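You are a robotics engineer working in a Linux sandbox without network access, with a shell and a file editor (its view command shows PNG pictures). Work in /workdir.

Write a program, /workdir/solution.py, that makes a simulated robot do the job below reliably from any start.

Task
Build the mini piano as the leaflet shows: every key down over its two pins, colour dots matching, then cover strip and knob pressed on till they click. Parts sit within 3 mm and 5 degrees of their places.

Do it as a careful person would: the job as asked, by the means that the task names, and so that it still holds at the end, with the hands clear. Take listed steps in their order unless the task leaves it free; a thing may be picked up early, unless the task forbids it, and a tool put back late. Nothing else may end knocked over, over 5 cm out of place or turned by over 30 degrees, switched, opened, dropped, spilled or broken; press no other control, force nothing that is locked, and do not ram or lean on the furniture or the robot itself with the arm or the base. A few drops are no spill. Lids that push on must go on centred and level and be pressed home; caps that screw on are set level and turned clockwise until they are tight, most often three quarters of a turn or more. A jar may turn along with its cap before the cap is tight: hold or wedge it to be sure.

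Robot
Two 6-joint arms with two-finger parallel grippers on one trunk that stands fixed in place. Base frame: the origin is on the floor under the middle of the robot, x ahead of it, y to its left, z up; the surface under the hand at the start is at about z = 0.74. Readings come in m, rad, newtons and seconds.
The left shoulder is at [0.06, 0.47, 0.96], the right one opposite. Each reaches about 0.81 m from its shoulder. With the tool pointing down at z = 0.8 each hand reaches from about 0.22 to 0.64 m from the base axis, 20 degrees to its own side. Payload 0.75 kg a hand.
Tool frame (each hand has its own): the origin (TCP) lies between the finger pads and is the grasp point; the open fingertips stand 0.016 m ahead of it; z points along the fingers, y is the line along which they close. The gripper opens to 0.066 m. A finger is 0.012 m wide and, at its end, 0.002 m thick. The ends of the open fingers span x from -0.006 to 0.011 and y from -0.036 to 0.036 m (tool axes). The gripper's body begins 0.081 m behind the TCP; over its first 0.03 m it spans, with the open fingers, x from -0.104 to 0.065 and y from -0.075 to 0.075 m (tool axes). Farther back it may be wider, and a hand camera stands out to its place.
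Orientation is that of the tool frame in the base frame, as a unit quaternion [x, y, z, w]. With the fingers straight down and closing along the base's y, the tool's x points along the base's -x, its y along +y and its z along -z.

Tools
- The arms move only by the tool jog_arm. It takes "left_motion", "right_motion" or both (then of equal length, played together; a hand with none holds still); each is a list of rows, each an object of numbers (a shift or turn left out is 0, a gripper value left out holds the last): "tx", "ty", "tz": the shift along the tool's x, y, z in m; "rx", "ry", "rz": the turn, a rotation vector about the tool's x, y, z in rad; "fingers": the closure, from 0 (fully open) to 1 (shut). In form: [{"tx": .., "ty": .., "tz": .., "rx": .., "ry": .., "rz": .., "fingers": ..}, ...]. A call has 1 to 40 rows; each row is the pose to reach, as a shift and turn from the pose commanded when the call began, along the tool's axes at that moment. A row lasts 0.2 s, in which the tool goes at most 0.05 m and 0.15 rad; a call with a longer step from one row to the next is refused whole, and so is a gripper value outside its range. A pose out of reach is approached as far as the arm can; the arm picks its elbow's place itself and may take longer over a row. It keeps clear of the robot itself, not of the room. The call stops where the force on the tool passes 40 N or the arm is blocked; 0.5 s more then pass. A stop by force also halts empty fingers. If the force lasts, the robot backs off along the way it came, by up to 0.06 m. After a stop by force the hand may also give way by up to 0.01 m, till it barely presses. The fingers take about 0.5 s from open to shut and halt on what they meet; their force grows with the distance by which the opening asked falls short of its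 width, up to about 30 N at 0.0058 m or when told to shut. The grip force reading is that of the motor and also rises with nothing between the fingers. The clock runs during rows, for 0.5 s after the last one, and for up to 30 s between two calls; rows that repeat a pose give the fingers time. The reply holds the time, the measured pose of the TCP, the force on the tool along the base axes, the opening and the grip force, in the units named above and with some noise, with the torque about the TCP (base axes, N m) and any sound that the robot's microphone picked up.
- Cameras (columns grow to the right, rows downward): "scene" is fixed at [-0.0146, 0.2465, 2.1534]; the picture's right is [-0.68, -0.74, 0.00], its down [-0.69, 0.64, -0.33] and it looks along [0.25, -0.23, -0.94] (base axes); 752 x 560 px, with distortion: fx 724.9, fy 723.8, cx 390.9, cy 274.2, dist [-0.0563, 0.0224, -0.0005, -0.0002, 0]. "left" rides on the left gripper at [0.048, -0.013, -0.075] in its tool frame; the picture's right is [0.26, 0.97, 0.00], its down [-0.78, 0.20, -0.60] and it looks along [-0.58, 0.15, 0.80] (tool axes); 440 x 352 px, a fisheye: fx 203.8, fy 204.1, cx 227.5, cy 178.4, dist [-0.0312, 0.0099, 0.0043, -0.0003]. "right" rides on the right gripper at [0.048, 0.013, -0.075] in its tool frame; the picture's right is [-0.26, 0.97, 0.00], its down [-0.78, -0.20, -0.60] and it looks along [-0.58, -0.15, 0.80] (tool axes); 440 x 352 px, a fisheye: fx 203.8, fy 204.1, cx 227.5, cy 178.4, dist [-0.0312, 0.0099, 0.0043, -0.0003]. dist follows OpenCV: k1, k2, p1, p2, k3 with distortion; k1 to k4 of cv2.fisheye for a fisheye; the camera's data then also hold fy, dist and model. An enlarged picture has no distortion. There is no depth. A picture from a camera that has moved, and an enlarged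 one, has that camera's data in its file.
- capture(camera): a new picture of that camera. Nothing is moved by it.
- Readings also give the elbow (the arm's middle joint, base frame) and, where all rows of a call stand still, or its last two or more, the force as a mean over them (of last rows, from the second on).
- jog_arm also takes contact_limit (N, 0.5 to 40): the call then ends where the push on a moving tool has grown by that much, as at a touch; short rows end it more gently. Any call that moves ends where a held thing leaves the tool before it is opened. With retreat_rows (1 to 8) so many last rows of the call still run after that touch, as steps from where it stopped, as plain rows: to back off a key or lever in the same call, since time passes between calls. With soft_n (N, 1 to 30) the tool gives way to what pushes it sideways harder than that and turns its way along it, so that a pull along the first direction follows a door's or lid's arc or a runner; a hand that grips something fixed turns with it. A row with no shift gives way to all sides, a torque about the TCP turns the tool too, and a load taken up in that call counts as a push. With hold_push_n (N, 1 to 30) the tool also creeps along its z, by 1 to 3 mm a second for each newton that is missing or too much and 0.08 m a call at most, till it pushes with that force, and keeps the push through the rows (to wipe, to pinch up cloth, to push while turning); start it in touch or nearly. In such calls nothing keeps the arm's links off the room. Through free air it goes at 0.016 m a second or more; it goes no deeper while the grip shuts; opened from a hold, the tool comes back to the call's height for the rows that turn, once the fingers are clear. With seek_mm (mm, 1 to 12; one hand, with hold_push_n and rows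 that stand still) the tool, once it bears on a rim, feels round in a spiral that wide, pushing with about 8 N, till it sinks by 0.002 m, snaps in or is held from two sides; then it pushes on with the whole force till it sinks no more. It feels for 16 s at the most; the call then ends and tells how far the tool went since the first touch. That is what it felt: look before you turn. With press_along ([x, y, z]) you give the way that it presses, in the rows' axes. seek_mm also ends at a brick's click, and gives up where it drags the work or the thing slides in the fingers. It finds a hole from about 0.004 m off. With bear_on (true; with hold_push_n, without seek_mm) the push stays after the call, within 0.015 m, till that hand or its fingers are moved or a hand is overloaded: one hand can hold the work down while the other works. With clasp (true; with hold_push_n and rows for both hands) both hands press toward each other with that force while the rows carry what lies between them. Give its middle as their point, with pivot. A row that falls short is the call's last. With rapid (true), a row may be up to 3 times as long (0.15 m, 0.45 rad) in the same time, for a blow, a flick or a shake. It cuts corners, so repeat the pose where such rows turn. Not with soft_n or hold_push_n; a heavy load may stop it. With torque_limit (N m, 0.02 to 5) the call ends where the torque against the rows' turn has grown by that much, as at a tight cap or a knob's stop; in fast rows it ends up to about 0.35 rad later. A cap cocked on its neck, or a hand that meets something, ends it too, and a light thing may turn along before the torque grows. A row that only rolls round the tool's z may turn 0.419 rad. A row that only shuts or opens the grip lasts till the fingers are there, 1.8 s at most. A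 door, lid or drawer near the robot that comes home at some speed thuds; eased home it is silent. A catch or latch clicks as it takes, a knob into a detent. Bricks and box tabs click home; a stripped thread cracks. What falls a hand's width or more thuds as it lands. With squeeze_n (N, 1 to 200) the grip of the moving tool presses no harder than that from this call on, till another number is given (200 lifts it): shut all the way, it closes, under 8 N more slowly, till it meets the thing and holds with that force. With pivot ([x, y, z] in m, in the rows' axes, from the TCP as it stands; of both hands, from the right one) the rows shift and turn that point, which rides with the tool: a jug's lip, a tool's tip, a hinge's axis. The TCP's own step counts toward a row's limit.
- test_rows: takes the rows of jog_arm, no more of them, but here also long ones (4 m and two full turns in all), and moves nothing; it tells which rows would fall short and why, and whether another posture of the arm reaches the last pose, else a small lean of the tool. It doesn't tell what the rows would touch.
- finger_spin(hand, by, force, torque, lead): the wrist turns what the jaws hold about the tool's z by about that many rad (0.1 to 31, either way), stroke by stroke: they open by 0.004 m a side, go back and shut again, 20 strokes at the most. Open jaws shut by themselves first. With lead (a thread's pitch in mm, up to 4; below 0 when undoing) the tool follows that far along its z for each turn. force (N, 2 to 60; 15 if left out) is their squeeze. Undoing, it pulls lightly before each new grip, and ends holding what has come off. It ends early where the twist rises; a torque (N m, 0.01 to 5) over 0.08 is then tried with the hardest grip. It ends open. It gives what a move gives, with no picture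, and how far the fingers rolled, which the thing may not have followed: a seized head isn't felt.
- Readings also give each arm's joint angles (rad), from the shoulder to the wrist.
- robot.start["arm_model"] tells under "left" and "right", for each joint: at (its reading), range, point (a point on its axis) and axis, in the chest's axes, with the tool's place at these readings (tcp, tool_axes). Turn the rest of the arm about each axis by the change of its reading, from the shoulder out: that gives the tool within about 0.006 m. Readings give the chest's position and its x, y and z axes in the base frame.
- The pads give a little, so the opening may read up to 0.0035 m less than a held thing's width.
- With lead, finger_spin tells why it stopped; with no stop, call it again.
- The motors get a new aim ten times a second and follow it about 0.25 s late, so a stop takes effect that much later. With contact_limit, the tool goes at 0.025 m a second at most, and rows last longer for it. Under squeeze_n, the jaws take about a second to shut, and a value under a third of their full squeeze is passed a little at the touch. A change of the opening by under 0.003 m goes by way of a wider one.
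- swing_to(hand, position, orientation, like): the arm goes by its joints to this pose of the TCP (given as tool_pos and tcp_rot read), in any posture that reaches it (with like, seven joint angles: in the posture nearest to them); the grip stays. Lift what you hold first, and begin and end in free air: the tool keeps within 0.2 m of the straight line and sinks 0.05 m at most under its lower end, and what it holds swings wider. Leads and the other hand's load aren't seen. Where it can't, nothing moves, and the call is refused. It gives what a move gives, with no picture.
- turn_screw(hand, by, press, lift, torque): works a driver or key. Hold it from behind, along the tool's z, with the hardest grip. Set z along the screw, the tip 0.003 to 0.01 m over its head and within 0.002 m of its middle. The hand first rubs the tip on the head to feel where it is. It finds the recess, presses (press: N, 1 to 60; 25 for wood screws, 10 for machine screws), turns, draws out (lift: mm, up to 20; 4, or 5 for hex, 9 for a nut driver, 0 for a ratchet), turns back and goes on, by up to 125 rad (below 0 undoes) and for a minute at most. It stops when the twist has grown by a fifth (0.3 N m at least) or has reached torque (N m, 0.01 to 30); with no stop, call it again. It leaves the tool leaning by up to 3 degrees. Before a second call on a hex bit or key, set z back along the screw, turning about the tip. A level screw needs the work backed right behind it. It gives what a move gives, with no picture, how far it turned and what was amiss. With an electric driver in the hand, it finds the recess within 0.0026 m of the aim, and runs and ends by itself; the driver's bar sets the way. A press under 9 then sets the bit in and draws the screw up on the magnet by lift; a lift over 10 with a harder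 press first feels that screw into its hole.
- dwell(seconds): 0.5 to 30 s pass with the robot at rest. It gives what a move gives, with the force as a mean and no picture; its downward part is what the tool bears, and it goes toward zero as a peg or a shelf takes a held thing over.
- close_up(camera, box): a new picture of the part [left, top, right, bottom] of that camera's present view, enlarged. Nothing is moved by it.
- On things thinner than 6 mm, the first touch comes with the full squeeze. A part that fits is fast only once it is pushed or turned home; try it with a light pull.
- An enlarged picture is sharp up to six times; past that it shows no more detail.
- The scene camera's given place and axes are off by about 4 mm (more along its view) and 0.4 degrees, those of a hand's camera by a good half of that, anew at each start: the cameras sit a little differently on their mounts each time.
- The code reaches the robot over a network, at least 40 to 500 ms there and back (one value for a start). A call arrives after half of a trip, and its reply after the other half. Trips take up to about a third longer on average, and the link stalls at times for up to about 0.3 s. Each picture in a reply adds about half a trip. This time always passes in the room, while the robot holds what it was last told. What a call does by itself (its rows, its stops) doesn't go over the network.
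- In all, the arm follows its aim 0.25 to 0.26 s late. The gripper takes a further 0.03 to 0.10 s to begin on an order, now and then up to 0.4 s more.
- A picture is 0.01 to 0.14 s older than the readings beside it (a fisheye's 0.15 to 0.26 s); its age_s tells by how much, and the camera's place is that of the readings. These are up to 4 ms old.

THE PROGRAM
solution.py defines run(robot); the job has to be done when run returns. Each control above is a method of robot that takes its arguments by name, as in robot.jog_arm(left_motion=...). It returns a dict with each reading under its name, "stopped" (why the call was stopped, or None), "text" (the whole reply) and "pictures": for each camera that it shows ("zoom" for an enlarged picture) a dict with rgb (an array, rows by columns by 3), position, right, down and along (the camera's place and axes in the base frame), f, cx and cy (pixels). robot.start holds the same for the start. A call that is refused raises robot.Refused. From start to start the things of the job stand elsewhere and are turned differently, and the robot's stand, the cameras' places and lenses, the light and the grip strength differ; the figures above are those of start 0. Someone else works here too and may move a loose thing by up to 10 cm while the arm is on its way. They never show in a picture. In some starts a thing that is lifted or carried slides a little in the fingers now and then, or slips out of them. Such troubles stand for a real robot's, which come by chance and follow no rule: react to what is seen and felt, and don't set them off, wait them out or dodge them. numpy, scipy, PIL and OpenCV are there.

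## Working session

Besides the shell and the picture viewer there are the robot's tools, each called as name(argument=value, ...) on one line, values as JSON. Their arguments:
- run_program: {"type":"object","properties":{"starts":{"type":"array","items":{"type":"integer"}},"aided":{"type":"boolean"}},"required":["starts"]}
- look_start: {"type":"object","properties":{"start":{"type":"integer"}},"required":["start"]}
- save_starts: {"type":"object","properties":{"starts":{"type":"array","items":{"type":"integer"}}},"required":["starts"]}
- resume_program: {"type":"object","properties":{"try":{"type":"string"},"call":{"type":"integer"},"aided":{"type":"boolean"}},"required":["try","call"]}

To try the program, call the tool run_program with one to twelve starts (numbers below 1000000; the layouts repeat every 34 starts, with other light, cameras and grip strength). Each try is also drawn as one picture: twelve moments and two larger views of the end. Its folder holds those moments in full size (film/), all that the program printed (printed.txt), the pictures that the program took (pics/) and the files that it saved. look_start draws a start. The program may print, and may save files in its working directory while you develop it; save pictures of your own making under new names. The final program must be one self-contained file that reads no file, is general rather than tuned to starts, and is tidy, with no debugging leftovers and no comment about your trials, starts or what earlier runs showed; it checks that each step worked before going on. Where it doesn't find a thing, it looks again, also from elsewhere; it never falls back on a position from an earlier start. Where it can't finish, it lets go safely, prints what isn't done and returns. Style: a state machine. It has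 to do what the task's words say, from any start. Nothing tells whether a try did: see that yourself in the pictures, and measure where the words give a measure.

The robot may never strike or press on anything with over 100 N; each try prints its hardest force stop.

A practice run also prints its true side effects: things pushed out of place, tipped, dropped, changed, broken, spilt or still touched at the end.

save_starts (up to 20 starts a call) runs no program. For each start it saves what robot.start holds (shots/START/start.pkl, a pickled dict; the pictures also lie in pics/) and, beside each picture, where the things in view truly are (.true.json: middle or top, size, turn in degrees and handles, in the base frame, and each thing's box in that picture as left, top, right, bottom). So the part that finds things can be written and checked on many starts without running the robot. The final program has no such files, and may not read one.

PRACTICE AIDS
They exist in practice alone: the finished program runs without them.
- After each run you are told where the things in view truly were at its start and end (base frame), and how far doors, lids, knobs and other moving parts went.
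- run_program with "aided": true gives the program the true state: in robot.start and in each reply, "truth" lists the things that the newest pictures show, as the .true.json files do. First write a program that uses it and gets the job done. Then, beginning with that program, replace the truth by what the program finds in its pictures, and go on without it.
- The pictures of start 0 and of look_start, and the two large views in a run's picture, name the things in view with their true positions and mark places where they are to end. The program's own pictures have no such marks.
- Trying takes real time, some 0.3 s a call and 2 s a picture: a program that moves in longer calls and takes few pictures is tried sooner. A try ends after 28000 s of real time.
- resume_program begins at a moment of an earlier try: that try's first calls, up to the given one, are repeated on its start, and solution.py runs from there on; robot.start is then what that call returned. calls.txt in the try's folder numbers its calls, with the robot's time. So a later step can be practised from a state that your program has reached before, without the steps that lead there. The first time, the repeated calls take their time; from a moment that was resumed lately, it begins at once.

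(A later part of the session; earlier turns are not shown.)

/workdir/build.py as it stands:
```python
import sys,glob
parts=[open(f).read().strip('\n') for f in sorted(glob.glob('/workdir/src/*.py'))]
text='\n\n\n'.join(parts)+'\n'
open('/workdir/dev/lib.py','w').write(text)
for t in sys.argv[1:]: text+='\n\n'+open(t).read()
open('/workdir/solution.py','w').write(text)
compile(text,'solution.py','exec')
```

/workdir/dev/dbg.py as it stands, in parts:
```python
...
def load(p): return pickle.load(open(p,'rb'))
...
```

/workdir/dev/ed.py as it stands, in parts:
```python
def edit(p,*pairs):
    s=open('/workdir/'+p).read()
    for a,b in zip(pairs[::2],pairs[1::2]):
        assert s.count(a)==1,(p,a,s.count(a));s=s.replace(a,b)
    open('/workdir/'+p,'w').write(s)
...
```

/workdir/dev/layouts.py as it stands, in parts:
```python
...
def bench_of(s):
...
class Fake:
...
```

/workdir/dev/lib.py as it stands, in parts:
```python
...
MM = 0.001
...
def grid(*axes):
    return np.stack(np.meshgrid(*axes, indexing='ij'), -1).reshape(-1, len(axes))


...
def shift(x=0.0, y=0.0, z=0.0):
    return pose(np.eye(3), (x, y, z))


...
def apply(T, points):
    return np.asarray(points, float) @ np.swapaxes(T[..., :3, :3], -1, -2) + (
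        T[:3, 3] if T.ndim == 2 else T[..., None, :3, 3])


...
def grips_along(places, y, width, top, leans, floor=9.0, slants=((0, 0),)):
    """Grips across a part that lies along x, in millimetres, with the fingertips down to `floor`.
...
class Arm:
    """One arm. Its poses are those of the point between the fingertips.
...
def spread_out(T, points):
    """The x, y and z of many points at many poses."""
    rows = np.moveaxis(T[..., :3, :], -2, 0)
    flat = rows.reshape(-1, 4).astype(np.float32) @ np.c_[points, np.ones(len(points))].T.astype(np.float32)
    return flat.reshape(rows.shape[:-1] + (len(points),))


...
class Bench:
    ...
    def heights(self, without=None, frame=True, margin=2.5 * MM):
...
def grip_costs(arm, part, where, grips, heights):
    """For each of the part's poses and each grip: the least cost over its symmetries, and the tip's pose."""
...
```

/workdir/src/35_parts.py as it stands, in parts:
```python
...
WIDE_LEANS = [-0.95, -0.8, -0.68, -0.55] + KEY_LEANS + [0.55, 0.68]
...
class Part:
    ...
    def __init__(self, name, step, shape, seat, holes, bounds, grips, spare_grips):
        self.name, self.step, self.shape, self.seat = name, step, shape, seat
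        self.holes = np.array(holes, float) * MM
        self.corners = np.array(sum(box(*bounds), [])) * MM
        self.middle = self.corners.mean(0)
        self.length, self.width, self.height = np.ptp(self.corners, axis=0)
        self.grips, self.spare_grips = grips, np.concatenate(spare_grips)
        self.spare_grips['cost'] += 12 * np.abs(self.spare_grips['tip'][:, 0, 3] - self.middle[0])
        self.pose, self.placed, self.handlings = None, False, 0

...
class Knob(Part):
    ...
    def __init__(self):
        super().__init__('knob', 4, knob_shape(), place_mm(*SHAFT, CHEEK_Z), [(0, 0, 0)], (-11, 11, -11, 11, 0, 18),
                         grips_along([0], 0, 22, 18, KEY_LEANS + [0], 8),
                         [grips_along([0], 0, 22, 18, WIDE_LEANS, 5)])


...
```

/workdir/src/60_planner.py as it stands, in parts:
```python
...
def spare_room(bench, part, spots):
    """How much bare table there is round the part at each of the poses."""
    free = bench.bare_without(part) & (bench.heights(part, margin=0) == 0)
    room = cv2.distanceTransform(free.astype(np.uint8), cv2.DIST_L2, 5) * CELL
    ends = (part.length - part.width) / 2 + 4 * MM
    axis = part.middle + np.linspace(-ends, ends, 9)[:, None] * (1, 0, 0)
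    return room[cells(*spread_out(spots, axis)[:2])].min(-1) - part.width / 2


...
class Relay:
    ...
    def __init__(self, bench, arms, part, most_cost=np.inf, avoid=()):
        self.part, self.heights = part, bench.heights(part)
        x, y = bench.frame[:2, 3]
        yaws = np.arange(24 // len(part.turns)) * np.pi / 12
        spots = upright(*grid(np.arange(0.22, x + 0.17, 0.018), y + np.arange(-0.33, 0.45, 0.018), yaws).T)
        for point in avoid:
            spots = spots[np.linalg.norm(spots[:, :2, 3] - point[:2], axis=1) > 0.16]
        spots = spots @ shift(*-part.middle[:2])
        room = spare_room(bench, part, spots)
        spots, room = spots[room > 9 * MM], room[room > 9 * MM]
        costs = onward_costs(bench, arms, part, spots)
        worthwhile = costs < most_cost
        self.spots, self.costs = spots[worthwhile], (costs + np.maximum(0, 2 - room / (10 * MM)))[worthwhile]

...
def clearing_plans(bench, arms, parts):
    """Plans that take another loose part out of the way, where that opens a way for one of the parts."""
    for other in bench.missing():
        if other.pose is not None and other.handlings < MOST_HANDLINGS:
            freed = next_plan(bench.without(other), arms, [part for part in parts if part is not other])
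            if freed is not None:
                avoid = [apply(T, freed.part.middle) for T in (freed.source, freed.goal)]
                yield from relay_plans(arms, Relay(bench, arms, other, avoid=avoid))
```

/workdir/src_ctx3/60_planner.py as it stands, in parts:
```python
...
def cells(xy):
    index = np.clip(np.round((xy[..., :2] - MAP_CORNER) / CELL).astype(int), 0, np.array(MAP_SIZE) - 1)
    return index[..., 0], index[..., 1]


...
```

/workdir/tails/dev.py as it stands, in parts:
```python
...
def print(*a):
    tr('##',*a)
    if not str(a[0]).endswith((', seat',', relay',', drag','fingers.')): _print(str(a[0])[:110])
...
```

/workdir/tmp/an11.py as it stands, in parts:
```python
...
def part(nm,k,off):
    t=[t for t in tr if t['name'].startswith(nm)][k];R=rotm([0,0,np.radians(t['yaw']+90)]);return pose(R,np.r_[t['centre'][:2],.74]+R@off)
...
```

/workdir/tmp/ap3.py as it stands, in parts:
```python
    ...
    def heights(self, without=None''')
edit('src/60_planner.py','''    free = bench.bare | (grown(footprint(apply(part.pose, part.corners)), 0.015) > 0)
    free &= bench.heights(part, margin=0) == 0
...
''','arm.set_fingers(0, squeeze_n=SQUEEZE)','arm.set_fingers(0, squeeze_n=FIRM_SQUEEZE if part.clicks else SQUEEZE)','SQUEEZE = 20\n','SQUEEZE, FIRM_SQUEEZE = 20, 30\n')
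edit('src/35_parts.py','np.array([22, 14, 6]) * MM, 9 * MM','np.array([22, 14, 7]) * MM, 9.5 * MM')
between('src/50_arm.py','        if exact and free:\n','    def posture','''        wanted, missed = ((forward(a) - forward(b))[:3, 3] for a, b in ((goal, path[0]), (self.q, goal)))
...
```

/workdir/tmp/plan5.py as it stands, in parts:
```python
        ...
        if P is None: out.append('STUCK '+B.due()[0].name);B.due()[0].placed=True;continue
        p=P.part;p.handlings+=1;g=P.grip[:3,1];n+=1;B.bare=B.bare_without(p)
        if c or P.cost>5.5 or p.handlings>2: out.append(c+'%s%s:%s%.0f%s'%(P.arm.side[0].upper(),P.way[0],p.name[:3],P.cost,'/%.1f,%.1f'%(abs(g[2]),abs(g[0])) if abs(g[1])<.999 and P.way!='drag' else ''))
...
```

```bash
cd /workdir && cat src/10_math.py src/50_arm.py; cat dev/layouts.py
```

```text
"""Builds the mini piano: black keys, white keys, cover strip, knob.

The scene camera finds the parts. The hand cameras measure them, and the frame,
by fitting outline models. Lengths are in metres and angles in radians.
"""
from copy import copy
from itertools import islice

import cv2
import numpy as np
from scipy.spatial import ConvexHull
from scipy.spatial.transform import Rotation

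MM = 0.001
TABLE_Z = 0.74
UP = np.array([0.0, 0.0, 1.0])


# ---------------------------------------------------------------- poses

def unit(v):
    return v / (np.linalg.norm(v, axis=-1, keepdims=True) + 1e-12)


def wrap(angle):
    return (angle + np.pi) % (2 * np.pi) - np.pi


def grid(*axes):
    return np.stack(np.meshgrid(*axes, indexing='ij'), -1).reshape(-1, len(axes))


def turn_matrix(vector):
    return cv2.Rodrigues(np.array(vector, float))[0]


def turn_vector(matrix):
    skew = (matrix - matrix.T)[[2, 0, 1], [1, 2, 0]] / 2
    if np.trace(matrix) > 2.9999:
        return skew
    return cv2.Rodrigues(np.ascontiguousarray(matrix))[0].ravel()


def about(axis, angle):
    """Rotation matrices about a coordinate axis, for one angle or many."""
    angle = np.asarray(angle, float)
    i, j = (axis + 1) % 3, (axis + 2) % 3
    R = np.zeros(angle.shape + (3, 3))
    R[..., axis, axis] = 1
    R[..., i, i] = R[..., j, j] = np.cos(angle)
    R[..., j, i] = np.sin(angle)
    R[..., i, j] = -R[..., j, i]
    return R


def pose(R, position=(0, 0, 0)):
    T = np.zeros(np.broadcast_shapes(np.shape(R)[:-2], np.shape(position)[:-1]) + (4, 4))
    T[..., :3, :3], T[..., :3, 3], T[..., 3, 3] = R, position, 1
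    return T


def shift(x=0.0, y=0.0, z=0.0):
    return pose(np.eye(3), (x, y, z))


def upright(x, y, yaw, z=TABLE_Z):
    return pose(about(2, yaw), np.stack(np.broadcast_arrays(x, y, z), -1))


def hand_down(position, yaw, lean=0.0):
    """Fingers down with the camera toward `yaw`; `lean` swings the tips that way."""
    return pose(about(2, yaw) @ about(1, -lean) @ about(0, np.pi), position)


def inverse(T):
    R = np.swapaxes(T[..., :3, :3], -1, -2)
    return pose(R, -(R @ T[..., :3, 3:])[..., 0])


def apply(T, points):
    return np.asarray(points, float) @ np.swapaxes(T[..., :3, :3], -1, -2) + (
        T[:3, 3] if T.ndim == 2 else T[..., None, :3, 3])


def nudge(T, twist):
    return T @ pose(turn_matrix(twist[3:]), twist[:3])


def twist_between(A, B):
    """Shift and turn from A to B, along A's axes."""
    D = inverse(A) @ B
    return np.r_[D[:3, 3], turn_vector(D[:3, :3])]


def yaw_of(T):
    return np.arctan2(T[..., 1, 0], T[..., 0, 0])


def tilt_of(T):
    return np.arccos(np.clip(T[2, 2], -1, 1))


class Trouble(Exception):
    """A step did not work out."""
# ---------------------------------------------------------------- arms

JOINTS = [0, 1, 3, 4, 5, 6]
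UPPER_ARM = np.array([0.0595, 0.0, 0.3])
FOREARM = np.array([0.0, 0.0, 0.3])
WRIST_TO_TCP = 0.1998
TCP_TO_TIP = shift(0.002, 0.0, 0.016)
FULL_OPENING = 0.066
JOINT_STEP = np.array([0.08, 0.05, 0.06, 0.14, 0.14, 0.14])
JOINT_SCATTER = np.array([1.2, 3.0, 4.0, 2.0, 3.0, 2.5]) * 1e-3
MOST_STALL, MOST_MISS = 0.016, 0.025
ROW_NAMES = ('tx', 'ty', 'tz', 'rx', 'ry', 'rz')


def forward(q):
    """TCP poses relative to the shoulder."""
    q = np.moveaxis(np.asarray(q, float), -1, 0)
    upper = about(2, q[0]) @ about(1, q[1])
    fore = upper @ about(1, q[2])
    R = fore @ about(2, q[3]) @ about(1, q[4]) @ about(2, q[5])
    return pose(R, upper @ UPPER_ARM + fore @ FOREARM + R[..., 2] * WRIST_TO_TCP)


def backward(T):
    """Elbow-up joint angles for TCP poses relative to the shoulder; nan out of reach."""
    x, y, z = np.moveaxis(T[..., :3, 3] - T[..., :3, 2] * WRIST_TO_TCP, -1, 0)
    a, b, crank = np.linalg.norm(UPPER_ARM), FOREARM[2], np.arctan2(UPPER_ARM[0], UPPER_ARM[2])
    with np.errstate(invalid='ignore'):
        bend = np.arccos((x * x + y * y + z * z - a * a - b * b) / (2 * a * b))
    q0 = np.arctan2(y, x)
    q1 = np.arctan2(np.hypot(x, y), z) - np.arctan2(b * np.sin(bend), a + b * np.cos(bend)) - crank
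    q2 = bend + crank
    W = about(1, -q1 - q2) @ about(2, -q0) @ T[..., :3, :3]
    return np.stack([q0, q1, q2, np.arctan2(W[..., 1, 2], W[..., 0, 2]),
                     np.arccos(np.clip(W[..., 2, 2], -1, 1)),
                     np.arctan2(W[..., 2, 1], -W[..., 2, 0])], -1)


def route(start, end, pace):
    """Postures, one a row, that take the TCP round the shoulder at an even rate of climb."""
    def at(share):
        q = start + (end - start) * share[:, None]
        T = forward(q)
        polar = np.array([(np.hypot(x, y), np.arctan2(y, x), z) for x, y, z in forward([start, end])[:, :3, 3]])
        radius, angle, z = (polar[0] + (polar[1] - polar[0]) * share[:, None]).T
        T[:, :3, 3] = np.c_[radius * np.cos(angle), radius * np.sin(angle), z]
        change = wrap(backward(T) - q)
        return q + change if np.all(np.abs(change) < 0.6) else q

    share = np.linspace(0, 1, 17)
    q = at(share)
    T = forward(q)
    steps = np.array([twist_between(a, b) for a, b in zip(T, T[1:])])
    rows = np.max([np.abs(np.diff(q, axis=0) / JOINT_STEP).max(1),
                   np.linalg.norm(steps[:, :3], axis=1) / pace,
                   np.linalg.norm(steps[:, 3:], axis=1) / 0.12], 0)
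    rows = np.r_[0, np.cumsum(rows + 1e-9)]
    count = int(rows[-1]) + 2
    ease = np.minimum(1, 0.55 * np.minimum(np.arange(1, count + 1), np.arange(count, 0, -1)))
    return at(np.interp(np.r_[0, np.cumsum(ease)] / ease.sum() * rows[-1], rows, share))


def joint_play(q):
    """Sag of the soft joints under gravity, and half the width of their dead band."""
    reach = np.hypot(*forward(q)[:2, 3])
    fore = reach - (about(1, q[1]) @ UPPER_ARM)[0]
    sag = np.array([0, 2 + 44 * reach, 13 - 28 * fore, 0, 0, 0])
    band = np.array([2.4, 9 + 24 * reach, 1 + 28 * fore, 3, 4.5, 4.5])
    return sag * 1e-3, band * 1e-3


class Arm:
    """One arm. Its poses are those of the point between the fingertips.

    `errors` holds what the readings are off by: six joint angles and the shoulder's place.
    """

    def __init__(self, robot, side):
        self.robot, self.side = robot, side
        model = robot.start['arm_model'][side]
        mirror = np.sign(model['axis'][0][2])
        self.signs = np.array([mirror, 1, 1, mirror, 1, mirror])
        chest = pose(np.array(robot.start['chest axes']).T, robot.start['chest position'])
        self.shoulder = chest @ shift(*model['point'][1])
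        self.limits = np.array(model['range'])[JOINTS]
        tcp = self.shoulder @ forward(np.array(model['at'])[JOINTS] * self.signs)
        self.mount = inverse(tcp @ TCP_TO_TIP) @ View(robot.start['pictures'][side]).T
        self.errors = np.zeros(9)
        self.doubt = np.diag([0.025, 0.02, 0.02, 0.05, 0.04, 0.05, 0.008, 0.008, 0.004]) ** 2
        self.extra_lag, self.stall = np.zeros((3, 6)), np.zeros(6)
        self.read(robot.start)
        self.command, self.command_known = self.q.copy(), False
        self.calibrated = self.clicked = False

    def read(self, reply):
        self.reply = reply
        self.q = np.array(reply[self.side + '_joint angles'])[JOINTS] * self.signs
        self.opening = reply[self.side + '_grip_width']

    def tip(self, q=None, errors=None):
        q = self.q if q is None else q
        errors = self.errors if errors is None else errors
        return shift(*errors[6:]) @ self.shoulder @ forward(q + errors[:6]) @ TCP_TO_TIP

    def camera(self):
        return self.tip() @ self.mount

    def solve(self, T):
        base = shift(*self.errors[6:]) @ self.shoulder
        return wrap(backward(inverse(base) @ T @ inverse(TCP_TO_TIP)) - self.errors[:6])

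    def allows(self, q, reserve=0.0):
        """Whether postures keep off the joints' ends, the straight elbow and the straight wrist."""
        margin = reserve * np.array([0.03, 0.015, 0.06, 0.03, 0.04, 0.06])
        low = np.maximum(self.limits[:, 0] + 0.01, [-1.6, -9, 0.36, -1.7, 0.2, -9])
        high = np.minimum(self.limits[:, 1] - 0.01, [1.6, 9, 2.8, 1.7, 9, 9])
        return np.all((q > low + margin) & (q < high - margin), -1)

    def look(self):
        return View(self.robot.capture(camera=self.side)['pictures'][self.side])

    def finger_solids(self):
        return finger_shape(self.opening).solids_at(inverse(self.mount))

    def link_solids(self):
        """Solids that hold the whole arm."""
        upper = about(2, self.q[0]) @ about(1, self.q[1])
        elbow, tip = upper @ UPPER_ARM, inverse(self.shoulder) @ self.tip()
        wrist, cube = apply(tip, (0, 0, -0.21)), grid(*[(-0.055, 0.055)] * 3)
        shape = Shape()
        for a, b in ((-0.12 * UP, 0 * UP), (0 * UP, elbow), (elbow, wrist)):
            shape.solid(np.r_[a + cube, b + cube] / MM)
        shape.solid(apply(tip, hand_points(FULL_OPENING) * 1.1) / MM)
        return shape.solids_at(self.shoulder)

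    def find_fingertips(self, views):
        """Corrects the camera's place on the hand. The dark fingers stand out in the brightest of many views."""
        blend = View({**views[0].picture, 'rgb': np.max([view.rgb for view in views], 0)})
        fit = search(blend, fingertip_shape(self.opening), inverse(self.mount), (0.005, 0.005, 0.007, 0, 0, 0),
                     [0.004] * 3 + [0.002] * 3, reaches=(3, 2, 2))
        if fit.share > 0.7:
            self.mount = inverse(fit.T)
        return fit.share > 0.7

    def calibrate(self, q, fit, true_pose, slack):
        """Corrects `errors` by a fit, made in posture q, of something whose pose is known to within `slack`."""
        noise = np.linalg.inv(fit.information + np.eye(6)) + np.diag(slack) ** 2
        miss = lambda errors: twist_between(true_pose, self.tip(q, errors) @ self.mount @ fit.T)
        errors = self.errors
        for _ in range(3):
            J = np.stack([miss(errors + step) - miss(errors - step) for step in np.eye(9) * 1e-4], 1) / 2e-4
            gain = self.doubt @ J.T @ np.linalg.inv(J @ self.doubt @ J.T + noise)
            errors = self.errors - gain @ (miss(errors) + J @ (self.errors - errors))
        self.errors, self.doubt = errors, self.doubt - gain @ J @ self.doubt

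    def send(self, commands, opening=None, **options):
        """Plays joint commands, one a row."""
        gap = twist_between(forward(self.command), forward(commands[0])).reshape(2, 3)
        extra = int(np.max(np.linalg.norm(gap, axis=1) / (0.045, 0.14)))
        commands = [*np.linspace(self.command, commands[0], 2 * extra + 2)[1:-1], *commands]
        for first in range(0, len(commands), 40):
            some, origin = commands[first:first + 40], forward(self.command)
            rows = [dict(zip(ROW_NAMES, twist_between(origin, T).tolist())) for T in forward(some)]
            if opening is not None:
                rows[0]['fingers'] = float(np.clip(1 - opening / FULL_OPENING, 0, 1))
            self.read(self.robot.jog_arm(**{self.side + '_motion': rows}, **options))
            self.command = np.array(some[-1])
            self.clicked |= 'snap' in self.reply['text']
            if self.reply['stopped'] or 'short by' in self.reply['text']:
                self.command, self.command_known = self.q.copy(), False
                raise Trouble('the %s arm was stopped: %s' % (self.side, self.reply['stopped'] or 'out of reach'))

    def set_fingers(self, opening, **options):
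        self.send([self.command], opening, **options)

    def settle_command(self):
        """An absolute order, in free air, after which the commanded pose is known."""
        q = self.q - joint_play(self.q)[0]
        T = self.shoulder @ forward(q)
        self.read(self.robot.swing_to(hand=self.side, position=T[:3, 3].tolist(),
                                      orientation=Rotation.from_matrix(T[:3, :3]).as_quat().tolist(),
                                      like=np.insert(q * self.signs, 2, 0).tolist()))
        self.command, self.command_known = q, not self.reply['stopped']

    def move_joints(self, goal, pace=0.04, exact=True, free=True, insist=False, opening=None):
        """Moves with each joint's command led by its sag and dead band, and ends inside the band.

        In `free` air, or past the goal, what it misses the goal by is learnt for the next moves.
        To `insist` is to lead a joint further by what it has just stalled short.
        """
        if free and not self.command_known:
            self.settle_command()
        path = route(self.q, goal, pace)
        ways = np.sign(np.gradient(path, axis=0)).astype(int) * (np.ptp(path, axis=0) > 0.8e-3)
        lead = insist * self.stall * (np.sign(self.stall) == ways[-1]) * np.exp(-np.abs(goal - self.q) / 0.06)
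        joints, commands = np.arange(6), []
        for q, way in zip(path, ways):
            sag, band = joint_play(q)
            commands.append(q - sag + way * band - self.extra_lag[way, joints] + lead)
        if exact:
            commands += [commands[-1]] * 2 + [goal - sag - self.extra_lag[0]]
        self.send(commands, opening)
        short = (goal - self.q) * way
        stall = way * np.clip(np.abs(lead) + np.maximum(0.35 * short, short - 2.5e-3), 0, MOST_STALL)
        self.stall = np.where(way == 0, self.stall, stall)
        wanted, missed = ((forward(a) - forward(b))[:3, 3] for a, b in ((goal, path[0]), (self.q, goal)))
        if exact and free and np.linalg.norm(missed) > MOST_MISS:
            raise Trouble('the %s arm does not get to where it is sent' % self.side)
        if exact and (free or wanted @ missed > 0):
            miss = (self.q - goal - lead) * (np.abs(goal - path[0]) > 3e-3) * np.abs(way)
            self.extra_lag += 0.15 * np.clip(miss, -8e-3, 8e-3)
            self.extra_lag[way, joints] += 0.2 * np.clip(miss, -8e-3, 8e-3) + 0.4 * way * np.clip(way * miss - 5e-3, 0, 0.012)

    def posture(self, T):
        q = self.solve(T)
        if not self.allows(q):
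            raise Trouble('a pose is out of the %s arm\'s reach' % self.side)
        return q

    def move(self, T, **how):
        self.move_joints(self.posture(T), **how)

    def trim(self, T, points, **how):
        """Brings points of the hand to where T has them by few joints, as each that moves adds scatter."""
        goal = self.posture(T)
        place = lambda tip: np.r_[(apply(tip, points) * (1, 1, 0.4)).ravel() / np.sqrt(len(points)),
                                  0.025 * twist_between(T, tip)[3:]]
        J = np.stack([place(self.tip(goal + step)) - place(T) for step in np.eye(6) * 1e-4], 1) / 1e-4
        choices = []
        for moving in grid(*[(False, True)] * 6):
            off = (self.q - goal) * ~moving
            off[moving] = -np.linalg.pinv(J[:, moving]) @ J @ off
            choices.append((np.sum((J @ off) ** 2) + np.sum((J * JOINT_SCATTER * moving) ** 2) / 2, off))
        q = goal + min(choices, key=lambda choice: choice[0])[1]
        self.move_joints(q if self.allows(q) else goal, **how)

    def raised(self, q, height):
        """A posture that much higher, drawn in toward the shoulder as far as that takes."""
        T = self.tip(q)
        inward = unit((self.shoulder[:3, 3] - T[:3, 3]) * (1, 1, 0))
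        for back in (0, 0.15, 0.4, 1):
            higher = self.solve(shift(*(UP + back * inward) * height) @ T)
            if self.allows(higher) and np.abs(higher - q).max() < 1:
                return higher
        return q - (0, height / 0.45, 0, 0, 0, 0)
import json
from dbg import *
exec(open('/workdir/tails/aid.py').read().split('FITS')[0])
def things(s):
    tr=[]
    for cam in ('scene','left','right'):
        for t in json.load(open('/workdir/shots/%d/pics/000_%s.true.json'%(s,cam)))['things']:
            if not any(t['name']==u['name'] and t['centre']==u['centre'] for u in tr): tr.append(t)
    return tr
def bench_of(s):
    tr=things(s);B=Bench();f=[t for t in tr if 'frame' in t['name']]
    if f: B.frame=truth_pose(f[0])
    else:
        st=load('/workdir/shots/%d/start.pkl'%s);v=View(st['pictures']['scene']);red=TopView(v,v.T,.046);red=red.red()
        k=(stamp([(-78,78,81,126),(-78,78,-126,-111),(72,80,-110,80)],0));sc=cv2.filter2D(red,-1,k)
        c=max([(x,y) for x in (.363,.413,.463) for y in (-.082,-.132,-.182,-.232)],key=lambda c:grown(sc,.008)[cells(*np.array(c))]);B.frame=upright(c[0]+.0565,c[1]-.015,0)
    bl=sorted([t for t in tr if t['name'].startswith('black')],key=lambda t:-t['centre'][1])
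    for p in B.parts:
        m=[bl.pop(0)] if p.step==0 and bl else [t for t in tr if t['name'].split('-')[0].replace('volume ','').split()[0]==p.name.split()[0] and p.step]
        p.pose=truth_pose(m[0]) if m else None
    cx,cy=B.frame[:2,3]-(.0565,-.015);X,Y=np.moveaxis(MAP_XY,-1,0)
    B.right_end=cy-.54;B.fixed=np.maximum(B.fixed,(Y<cy-.55)*1.);B.fixed=np.maximum(B.fixed,np.clip((X-cx-.225)*1.6,0,.26)*(abs(Y-cy)<.24))
    B.bare=(B.fixed==0)&(Y<.3)
    return B
class Fake:
    def __init__(s,st): s.start=st
```

View /workdir/shots/12/pics/000_scene.png

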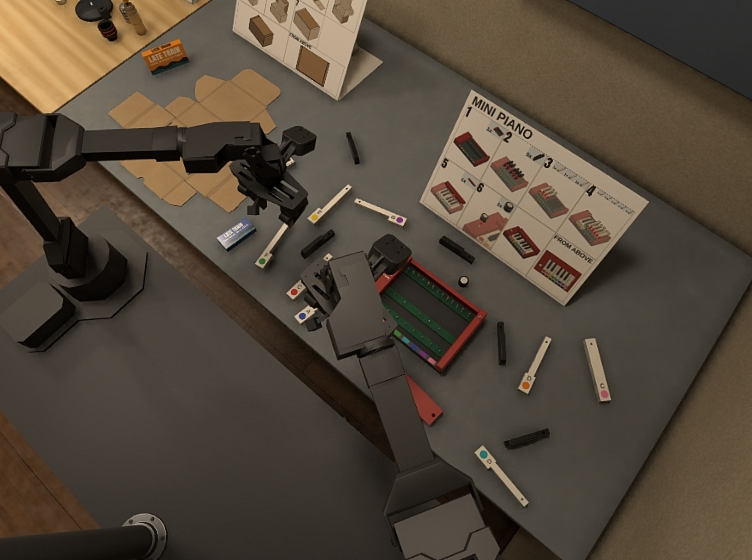

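```bash
cd /workdir && grep -n "def knob_shape" -A22 src/30_shapes.py; cat > tmp/k12.py <<'E'
import sys,time; sys.path.insert(0,'/workdir/dev')
from layouts import *
s=12
for seed in range(1,21):
    rng=np.random.default_rng(seed*100+s)
    B=bench_of(s);R=Fake(load('shots/%d/start.pkl'%s));arms=[Arm(R,'right'),Arm(R,'left')]
    for a in arms: a.errors=rng.normal(size=9)*np.sqrt(np.diag(a.doubt))*.8
    G=shift(*rng.normal(size=2)*.005);B.frame=G@B.frame
    for p in B.parts:
        if p.pose is None: p.placed=True
        else: p.pose=G@shift(*rng.normal(size=2)*.0015)@p.pose
    k=B.parts[-1];out=[]
    for upto in (0,5,13,14):
        for p in B.parts[:upto]: p.placed=True
        H=B.heights(k)
        c=grip_costs(arms[0],k,k.pose,k.spare_grips,H)[0]
        out.append('%d:%.1f'%(upto,c.min()))
    g=grips_along([0],0,22,18,np.arange(-.9,.91,.05),5)
    g2=grips_along([0],0,22,18,np.arange(-.9,.91,.05),9)
    g3=grips_along([0],0,22,18,np.arange(-.9,.91,.1),7,grid([-.28,-.14,0,.14,.28],[0]))
    print(seed,out,[ '%.1f'%grip_costs(arms[0],k,k.pose,gg,H)[0].min() for gg in (g,g2,g3)])
E
python3 build.py tails/dev.py; OMP_NUM_THREADS=1 python3 tmp/k12.py
```

```text
175:def knob_shape():
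176-    shape = Shape(1.0)
177-    shape.ring((0, 0, 18), 7.9, BRIGHT, 32)
178-    shape.rod(0, 0, 2, 14, 10.8, -BRIGHT, 1.5)
179-    shape.solid([(10.3 * np.cos(a), 10.3 * np.sin(a), z) for a in np.arange(8) * np.pi / 4 for z in (0, 17)])
180-    return shape
181-
182-
183-def fingertip_shape(opening):
184-    """The fingertips' silhouettes, as the hand's own camera sees them."""
185-    shape, half = Shape(), opening / 2 / MM
186-    for side in (1, -1):
187-        for ends in (((-12, half + 1.9, -20), (-5.2, half, 0)), ((-5.2, half, 0), (5.2, half, 0)),
188-                     ((5.2, half + 0.8, 0), (9.2, half + 10.2, -20))):
189-            shape.line(*(np.array(ends) * (1, side, 1))[::-side], -BRIGHT, 1.2)
190-    return shape
191-
192-
193-def finger_shape(opening):
194-    """Solids that hold the fingers."""
195-    shape, half = Shape(), opening / 2 / MM
196-    for side in (1, -1):
197-        for sections in (((-5.7, 5.7, -0.2, 1.8, 0.3), (-19, 14, 2, 20, -38)),
1 ['0:0.2', '5:0.2', '13:0.2', '14:inf'] ['0.7', '0.4', '0.7']
2 ['0:0.4', '5:0.4', '13:0.4', '14:inf'] ['1.8', '0.7', '1.0']
3 ['0:0.2', '5:0.2', '13:0.2', '14:inf'] ['0.4', '0.4', '0.7']
4 ['0:0.4', '5:0.4', '13:0.4', '14:inf'] ['inf', '0.9', '1.2']
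5 ['0:0.4', '5:0.4', '13:0.4', '14:inf'] ['inf', 'inf', '1.3']
6 ['0:0.2', '5:0.2', '13:0.2', '14:inf'] ['0.6', '0.4', '0.7']
7 ['0:0.4', '5:0.4', '13:0.4', '14:inf'] ['inf', '0.7', '1.1']
8 ['0:0.5', '5:0.5', '13:0.5', '14:inf'] ['inf', '1.9', '1.9']
9 ['0:0.4', '5:0.4', '13:0.4', '14:inf'] ['inf', '1.4', '1.3']
10 ['0:0.4', '5:0.4', '13:0.4', '14:inf'] ['inf', '0.8', '1.1']
11 ['0:0.4', '5:0.4', '13:0.4', '14:inf'] ['1.9', '1.3', '1.0']
12 ['0:0.2', '5:0.2', '13:0.2', '14:inf'] ['1.0', '0.6', '0.9']
13 ['0:0.2', '5:0.2', '13:0.2', '14:inf'] ['1.3', '0.4', '0.8']
14 ['0:0.3', '5:0.3', '13:0.3', '14:inf'] ['inf', '0.7', '1.1']
15 ['0:0.3', '5:0.3', '13:0.3', '14:inf'] ['1.9', '0.7', '1.0']
16 ['0:0.5', '5:0.5', '13:0.5', '14:inf'] ['inf', '1.8', '1.8']
17 ['0:0.3', '5:0.3', '13:0.3', '14:inf'] ['1.3', '0.7', '1.0']
18 ['0:0.4', '5:0.4', '13:0.4', '14:inf'] ['inf', '1.0', '1.1']
19 ['0:0.2', '5:0.2', '13:0.2', '14:1.5'] ['1.2', '0.3', '0.7']
20 ['0:0.4', '5:0.4', '13:0.4', '14:inf'] ['inf', '0.7', '1.0']
```

```bash
cd /workdir && sed -e 's/        p=P.part;p.handlings+=1/        print(c,P.way,P.arm.side,P.part.name,round(P.cost,1),apply(P.source,P.part.middle)[:2].round(3),round(yaw_of(P.source),2),apply(P.goal,P.part.middle)[:2].round(3),round(yaw_of(P.goal),2),[q.name for q in due])\n        p=P.part;p.handlings+=1/' tmp/plan5.py > tmp/plan5v.py; OMP_NUM_THREADS=1 python3 tmp/plan5v.py 5 12
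```

```text
 seat right black key 0.3 [ 0.5 -0.3] 0.66 [ 0.5 -0.1] -0.0 ['black key', 'black key', 'black key', 'black key', 'black key']
 seat right black key 0.1 [ 0.4 -0.4] -0.61 [ 0.5 -0.1] 0.0 ['black key', 'black key', 'black key', 'black key']
 relay left black key 7.2 [0.7 0.3] 0.98 [0.3 0. ] 2.36 ['black key', 'black key', 'black key']
 seat right black key 0.7 [0.3 0. ] 2.36 [ 0.5 -0. ] 0.0 ['black key', 'black key', 'black key']
 relay left black key 4.0 [0.4 0.2] -0.12 [0.3 0. ] 2.36 ['black key', 'black key']
 seat right black key 0.3 [0.3 0. ] 2.36 [ 0.5 -0. ] 0.0 ['black key', 'black key']
 relay right black key 7.6 [ 0.6 -0.1] -1.52 [ 0.5 -0.2] 0.0 ['black key']
 seat right black key 0.1 [ 0.5 -0.2] 0.0 [ 0.5 -0.1] -0.0 ['black key']
 seat left red key 0.6 [0.4 0.2] -0.03 [ 0.5 -0. ] 0.0 ['red key', 'orange key', 'yellow key']
 seat right orange key 0.1 [ 0.5 -0.3] 0.17 [ 0.5 -0. ] 0.0 ['orange key', 'yellow key']
CLEAR- relay right cover strip 3.5 [ 0.3 -0.1] 1.48 [ 0.3 -0.2] 1.57 ['yellow key']
CLEAR- relay right cover strip 3.5 [ 0.3 -0.2] 1.57 [ 0.3 -0.2] 1.57 ['yellow key']
CLEAR- relay right cover strip 3.5 [ 0.3 -0.2] 1.57 [ 0.3 -0.2] 1.57 ['yellow key']
CLEAR- relay right cover strip 3.5 [ 0.3 -0.2] 1.57 [ 0.3 -0.2] 1.57 ['yellow key']
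CLEAR- relay right cover strip 3.5 [ 0.3 -0.2] 1.57 [ 0.3 -0.2] 1.57 ['yellow key']
 relay left yellow key 4.7 [0.5 0.3] 0.0 [0.3 0. ] 2.09 ['yellow key']
 seat right yellow key 0.1 [0.3 0. ] 2.09 [ 0.5 -0.1] -0.0 ['yellow key']
 seat right teal key 0.1 [ 0.3 -0.4] -1.76 [ 0.5 -0.1] -0.0 ['green key', 'teal key', 'blue key', 'purple key', 'pink key']
 seat right pink key 0.1 [ 0.6 -0.5] 0.8 [ 0.5 -0.2] 0.0 ['green key', 'blue key', 'purple key', 'pink key']
 relay left green key 4.6 [0.4 0.3] 0.19 [0.3 0. ] -1.05 ['green key', 'blue key', 'purple key']
 seat right green key 0.1 [0.3 0. ] -1.05 [ 0.5 -0.1] 0.0 ['green key', 'blue key', 'purple key']
 relay left blue key 3.2 [0.3 0.1] -0.16 [0.3 0.1] 0.79 ['blue key', 'purple key']
 seat right blue key 0.1 [0.3 0.1] 0.79 [ 0.5 -0.1] 0.0 ['blue key', 'purple key']
 relay left purple key 4.1 [0.6 0.1] 1.83 [0.3 0.1] 0.79 ['purple key']
 seat right purple key 0.1 [0.3 0.1] 0.79 [ 0.5 -0.1] -0.0 ['purple key']
 seat right knob 2.1 [ 0.6 -0.1] 0.04 [0.4 0. ] 1.18 ['knob']
5 12 26 43s Lr:bla7/0.4,0.0 Rr:bla8/0.4,0.0 CLEAR-Rr:cov4 CLEAR-Rr:cov3 CLEAR-Rr:cov3 CLEAR-Rr:cov3 CLEAR-Rr:cov3 STUCK cover strip
```

```bash
cd /workdir && pkill -f plan5.py; cat > tmp/e.py <<'E'
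import sys; sys.path.insert(0,'/workdir/dev')
from ed import *
edit('src/35_parts.py','''        self.grips, self.spare_grips = grips''','''        self.spine = self.middle + np.linspace(-1, 1, 9)[:, None] * ((self.length - self.width) / 2 + 4 * MM, 0, 0)
        self.grips, self.spare_grips = grips''',
'''[grips_along([0], 0, 22, 18, WIDE_LEANS, 5)])''','''[grips_along([0], 0, 22, 18, WIDE_LEANS, 5),
                          grips_along([0], 0, 22, 18, np.arange(-7, 8) / 10, 7, grid(np.arange(-2, 3) * 0.14, [0]))])''')
edit('src/60_planner.py','''    ends = (part.length - part.width) / 2 + 4 * MM
    axis = part.middle + np.linspace(-ends, ends, 9)[:, None] * (1, 0, 0)
    return room[cells(*spread_out(spots, axis)[:2])]''','''    return room[cells(*spread_out(spots, part.spine)[:2])]''',
'''        for point in avoid:
            spots = spots[np.linalg.norm(spots[:, :2, 3] - point[:2], axis=1) > 0.16]
        spots = spots @ shift(*-part.middle[:2])
''','''        spots = spots @ shift(*-part.middle[:2])
        for point in avoid:
            spots = spots[np.linalg.norm(apply(spots, part.spine) - point, axis=-1).min(-1) > 0.075]
''',
'''avoid = [apply(T, freed.part.middle) for T in (freed.source, freed.goal)]''','''avoid = np.r_[apply(freed.source, freed.part.spine), apply(freed.goal, freed.part.spine)]''')
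E
python3 tmp/e.py && python3 build.py tails/dev.py && nproc && free -g | head -2 && for k in 4 5 8; do OMP_NUM_THREADS=1 python3 tmp/plan5.py $k 12 & done; wait
```

```text
2
               total        used        free      shared  buff/cache   available
Mem:               3           0           3           0           0           3
8 12 22 10s Lr:bla6/0.3,0.0 Rr:bla9/0.1,0.4 Rr:kno6/0.3,0.0
4 12 23 11s Lr:bla7/0.3,0.0 Rr:bla8/0.4,0.0
5 12 23 15s Lr:bla7/0.4,0.0 Rr:bla8/0.4,0.0 CLEAR-Rr:cov4
```

```bash
cd /workdir && python3 build.py tails/dev.py && (OMP_NUM_THREADS=1 python3 tmp/smoke.py 019_start4 200 | tail -5; grep -c CRASH tmp/smoke/trace.txt) && OMP_NUM_THREADS=1 python3 tmp/smoke2.py grasp drag set_down put_back check_spot line_up find_frame_again lower press release check_seat recover finish 2>&1 | tail -20; cat tails/dev.py
```

```text
Trouble in survey: the right hand does not see the frame
smoke done
0
import pickle,time,traceback,functools
np.set_printoptions(precision=1,suppress=True,linewidth=200)
_T=open('trace.txt','w');LOG=[];FITS=[];_now=[0]
def tr(*a): _T.write('[%d] %.0fs '%(len(LOG)-1,_now[0])+' '.join(map(str,a))+'\n');_T.flush()
_print=print
def print(*a):
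    tr('##',*a)
    if not str(a[0]).endswith((', seat',', relay',', drag','fingers.')): _print(str(a[0])[:110])
def _small(r): return {a:({c:{**p,'rgb':cv2.imencode('.jpg',np.asarray(p['rgb']),[1,97])[1]} for c,p in b.items()} if a=='pictures' and b else b) for a,b in r.items()}
class Rec:
    def __init__(s,robot): s.robot=robot;s.start=robot.start;s.Refused=robot.Refused
    def __getattr__(s,n):
        def f(**k):
            r=getattr(s.robot,n)(**k); LOG.append((n,k,_small(r)));_now[0]=r.get('t',_now[0])
            x=[l for l in r.get('text','').split('\n') if l.startswith(('heard','stopped')) or 'short by' in l]
            if x and n!='test_rows': tr('!!',x)
            return r
        return f
_vi=View.__init__
def _vi2(s,p): _vi(s,p);s.index=len(LOG)-1
View.__init__=_vi2
_search=search
def search(view,*a,**k):
    f=_search(view,*a,**k)
    if hasattr(f,'uv'): FITS.append((view.index,f.uv.astype(np.float32),f.matched,f.T,f.share))
    return f
def _wrap(cls,name,post):
    g=getattr(cls,name)
    @functools.wraps(g)
    def f(s,*a,**k):
        pre={n:getattr(s,n,None) for n in ('held','part_here','frame_here','errors','mount','q')};r=g(s,*a,**k);post(s,r,pre,*a);return r
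    setattr(cls,name,f)
def _tw(a,b): return twist_between(a,b)*1e3
_wrap(Builder,'sight',lambda s,f,p,*a:tr(' sight %.2f/%d'%(f.share,f.count),_tw(s.part_here,s.arm.camera()@f.T),'tip',(inverse(s.arm.camera()@f.T)@s.arm.tip()-s.plan.grip)[:3,3]*1e3))
_wrap(Builder,'follow_load',lambda s,f,p,*a:tr(' load %.2f/%d'%(f.share,f.count),_tw(p['held'],s.held),'at',inverse(s.held)[:3,3]*1e3,'w %.1f'%(s.arm.opening*1e3)))
_wrap(Builder,'follow_frame',lambda s,f,p,*a:tr(' frame %.2f/%d'%(f.share,f.count),_tw(p['frame_here'],s.arm.camera()@f.T)))
_wrap(Builder,'hole_errors',lambda s,e,p,*a:tr(' ERR',None if e is None else e.ravel()*1e3))
_wrap(Arm,'find_fingertips',lambda s,e,p,*a:tr(' tips',e,_tw(inverse(p['mount']),inverse(s.mount))))
_wrap(Arm,'calibrate',lambda s,e,p,q,f,T,*a:tr(' cal %.2f'%f.share,_tw(T,s.tip(q,p['errors'])@s.mount@f.T),'->',_tw(T,s.tip(q)@s.mount@f.T)))
_ref=refutes
def refutes(view,shape,new,old,covers):
    a,b=support(view,shape,new.T,old.T,covers),support(view,shape,old.T,new.T,covers)
    if a>3 or old.share<.6: tr('  rival %d:%d %.2f:%.2f'%(a,b,new.share,old.share),_tw(old.T,new.T))
    return _ref(view,shape,new,old,covers)
MOVES=[]
_wrap(Arm,'move_joints',lambda s,e,p,goal,*a:MOVES.append((len(LOG)-1,s.side,p['q'],goal,s.q)))
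_wrap(Survey,'find_parts',lambda s,e,p:tr(' unfound',[q.name for q in s.bench.unfound()]))
_wrap(Survey,'measure',lambda s,e,p,v,c,sh,*a:tr('   meas %d %.2f'%(len(sh.edges),e[0]),e[1][:2,3]*1e3))
def _state(s,r,p):
    if r: tr('->',r.__name__,*(['cost %.1f grip'%s.plan.cost,s.plan.grip[:3,3]*1e3,'z',s.plan.grip[:3,2]*10,'x',np.sign(s.plan.grip[0,0]),'src',s.plan.source[:2,3]*1e3,'goal',s.plan.goal[:2,3]*1e3] if r.__name__=='approach' else []))
    if r and HOOK: HOOK(s,r)
HOOK=None
STATES='survey choose approach grasp drag set_down put_back check_spot line_up find_frame_again lower press release check_seat recover inspect right_part unstick finish'.split()
for _n in [n for n in STATES if hasattr(Builder,n)]: _wrap(Builder,_n,_state)
def _dump(robot):
    L=LOG
    pickle.dump((robot.start,L),open('log.pkl','wb'));pickle.dump(FITS,open('fits.pkl','wb'));pickle.dump(MOVES,open('moves.pkl','wb'))
MOST_TROUBLES=12
def _guard(name):
    g=getattr(Builder,name)
    @functools.wraps(g)
    def f(s):
        try: return g(s)
        except (Trouble,s.robot.Refused): raise
        except Exception as e:
            tr('CRASH',traceback.format_exc());raise Trouble('CRASH '+repr(e))
    setattr(Builder,name,f)
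for _n in [n for n in STATES if hasattr(Builder,n)]: _guard(_n)
def run(robot):
    try: Builder(Rec(robot)).run()
    except Exception: _print(''.join(traceback.format_exc().splitlines(True)[-7:]))
    _print('t %.0f cpu %.0f calls %d mem %d'%(_now[0],time.process_time(),len(LOG),__import__('resource').getrusage(0).ru_maxrss/1e3));_dump(robot)
```

```bash
cd /workdir && cat tmp/smoke2.py; df -h . | tail -1; du -sh runs
```

```text
# calls every state once on replayed replies, with fits forced good or bad; only looks for crashes
import sys,os,pickle,glob,importlib.util,numpy as np,cv2,traceback
d=sorted(glob.glob('/workdir/runs/019_start4'))[0];st,log=pickle.load(open(d+'/log.pkl','rb'))
os.chdir('/workdir/tmp/smoke')
sp=importlib.util.spec_from_file_location('S','/workdir/solution.py');S=importlib.util.module_from_spec(sp);sp.loader.exec_module(S)
class R:
    class Refused(Exception): pass
    start=st;i=0
    def __getattr__(s,name):
        def f(**k):
            key=lambda n,k:(n,k.get('camera'),k.get('hand'),'left_motion' in k)
            order=list(range(s.i,len(log)))+list(range(s.i))
            j=next((j for j in order if key(log[j][0],log[j][1])==key(name,k)),s.i)
            r=dict(log[j][2])
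            if r.get('pictures'): r['pictures']={c:{**p,'rgb':cv2.imdecode(p['rgb'],1)} for c,p in r['pictures'].items()}
            return r
        return f
S.MOST_MISS=9
r=R();B=S.Builder(r)
for e in log:
    if e[0]=='capture': break
    [a.read(e[2]) for a in B.arms]
B.scene_survey().find_frame() or sys.exit('no frame');B.scene_survey().find_parts()
for a in B.arms: a.calibrated=True
S.Arm.posture=lambda s,T:s.solve(T) if s.allows(s.solve(T)) else s.q+.01
F=S.Fit.__init__;keep=[p.pose for p in B.bench.parts];FR=B.bench.frame
for good in (True,False):
  def init(s,*a,**k):
    F(s,*a,**k);s.share=.9 if good else .1
  S.Fit.__init__=init
  for name in sys.argv[1:]:
    r.i=66
    P=B.bench.parts[0];P.placed=False;P.handlings=0;[setattr(p,'pose',k) for p,k in zip(B.bench.parts,keep)];B.bench.frame=FR;B.part=None
    B.choose();B.arm=B.plan.arm;B.out=[B.arm];B.arm.read(log[66][2] if 'right_joint angles' in log[66][2] else log[67][2])
    B.taken=B.arm.q;B.held=B.gripped=S.inverse(B.plan.grip);B.part_here=B.part.pose;B.frame_here=B.bench.frame;B.seat=B.part.seat
    try: x=getattr(B,name)();print(good,name,'->',x and x.__name__)
    except S.Trouble as e: print(good,name,'Trouble',e)
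    except Exception: traceback.print_exc()
/dev/vda        252G  4.5G   77G   6% /
3.0G	runs
```

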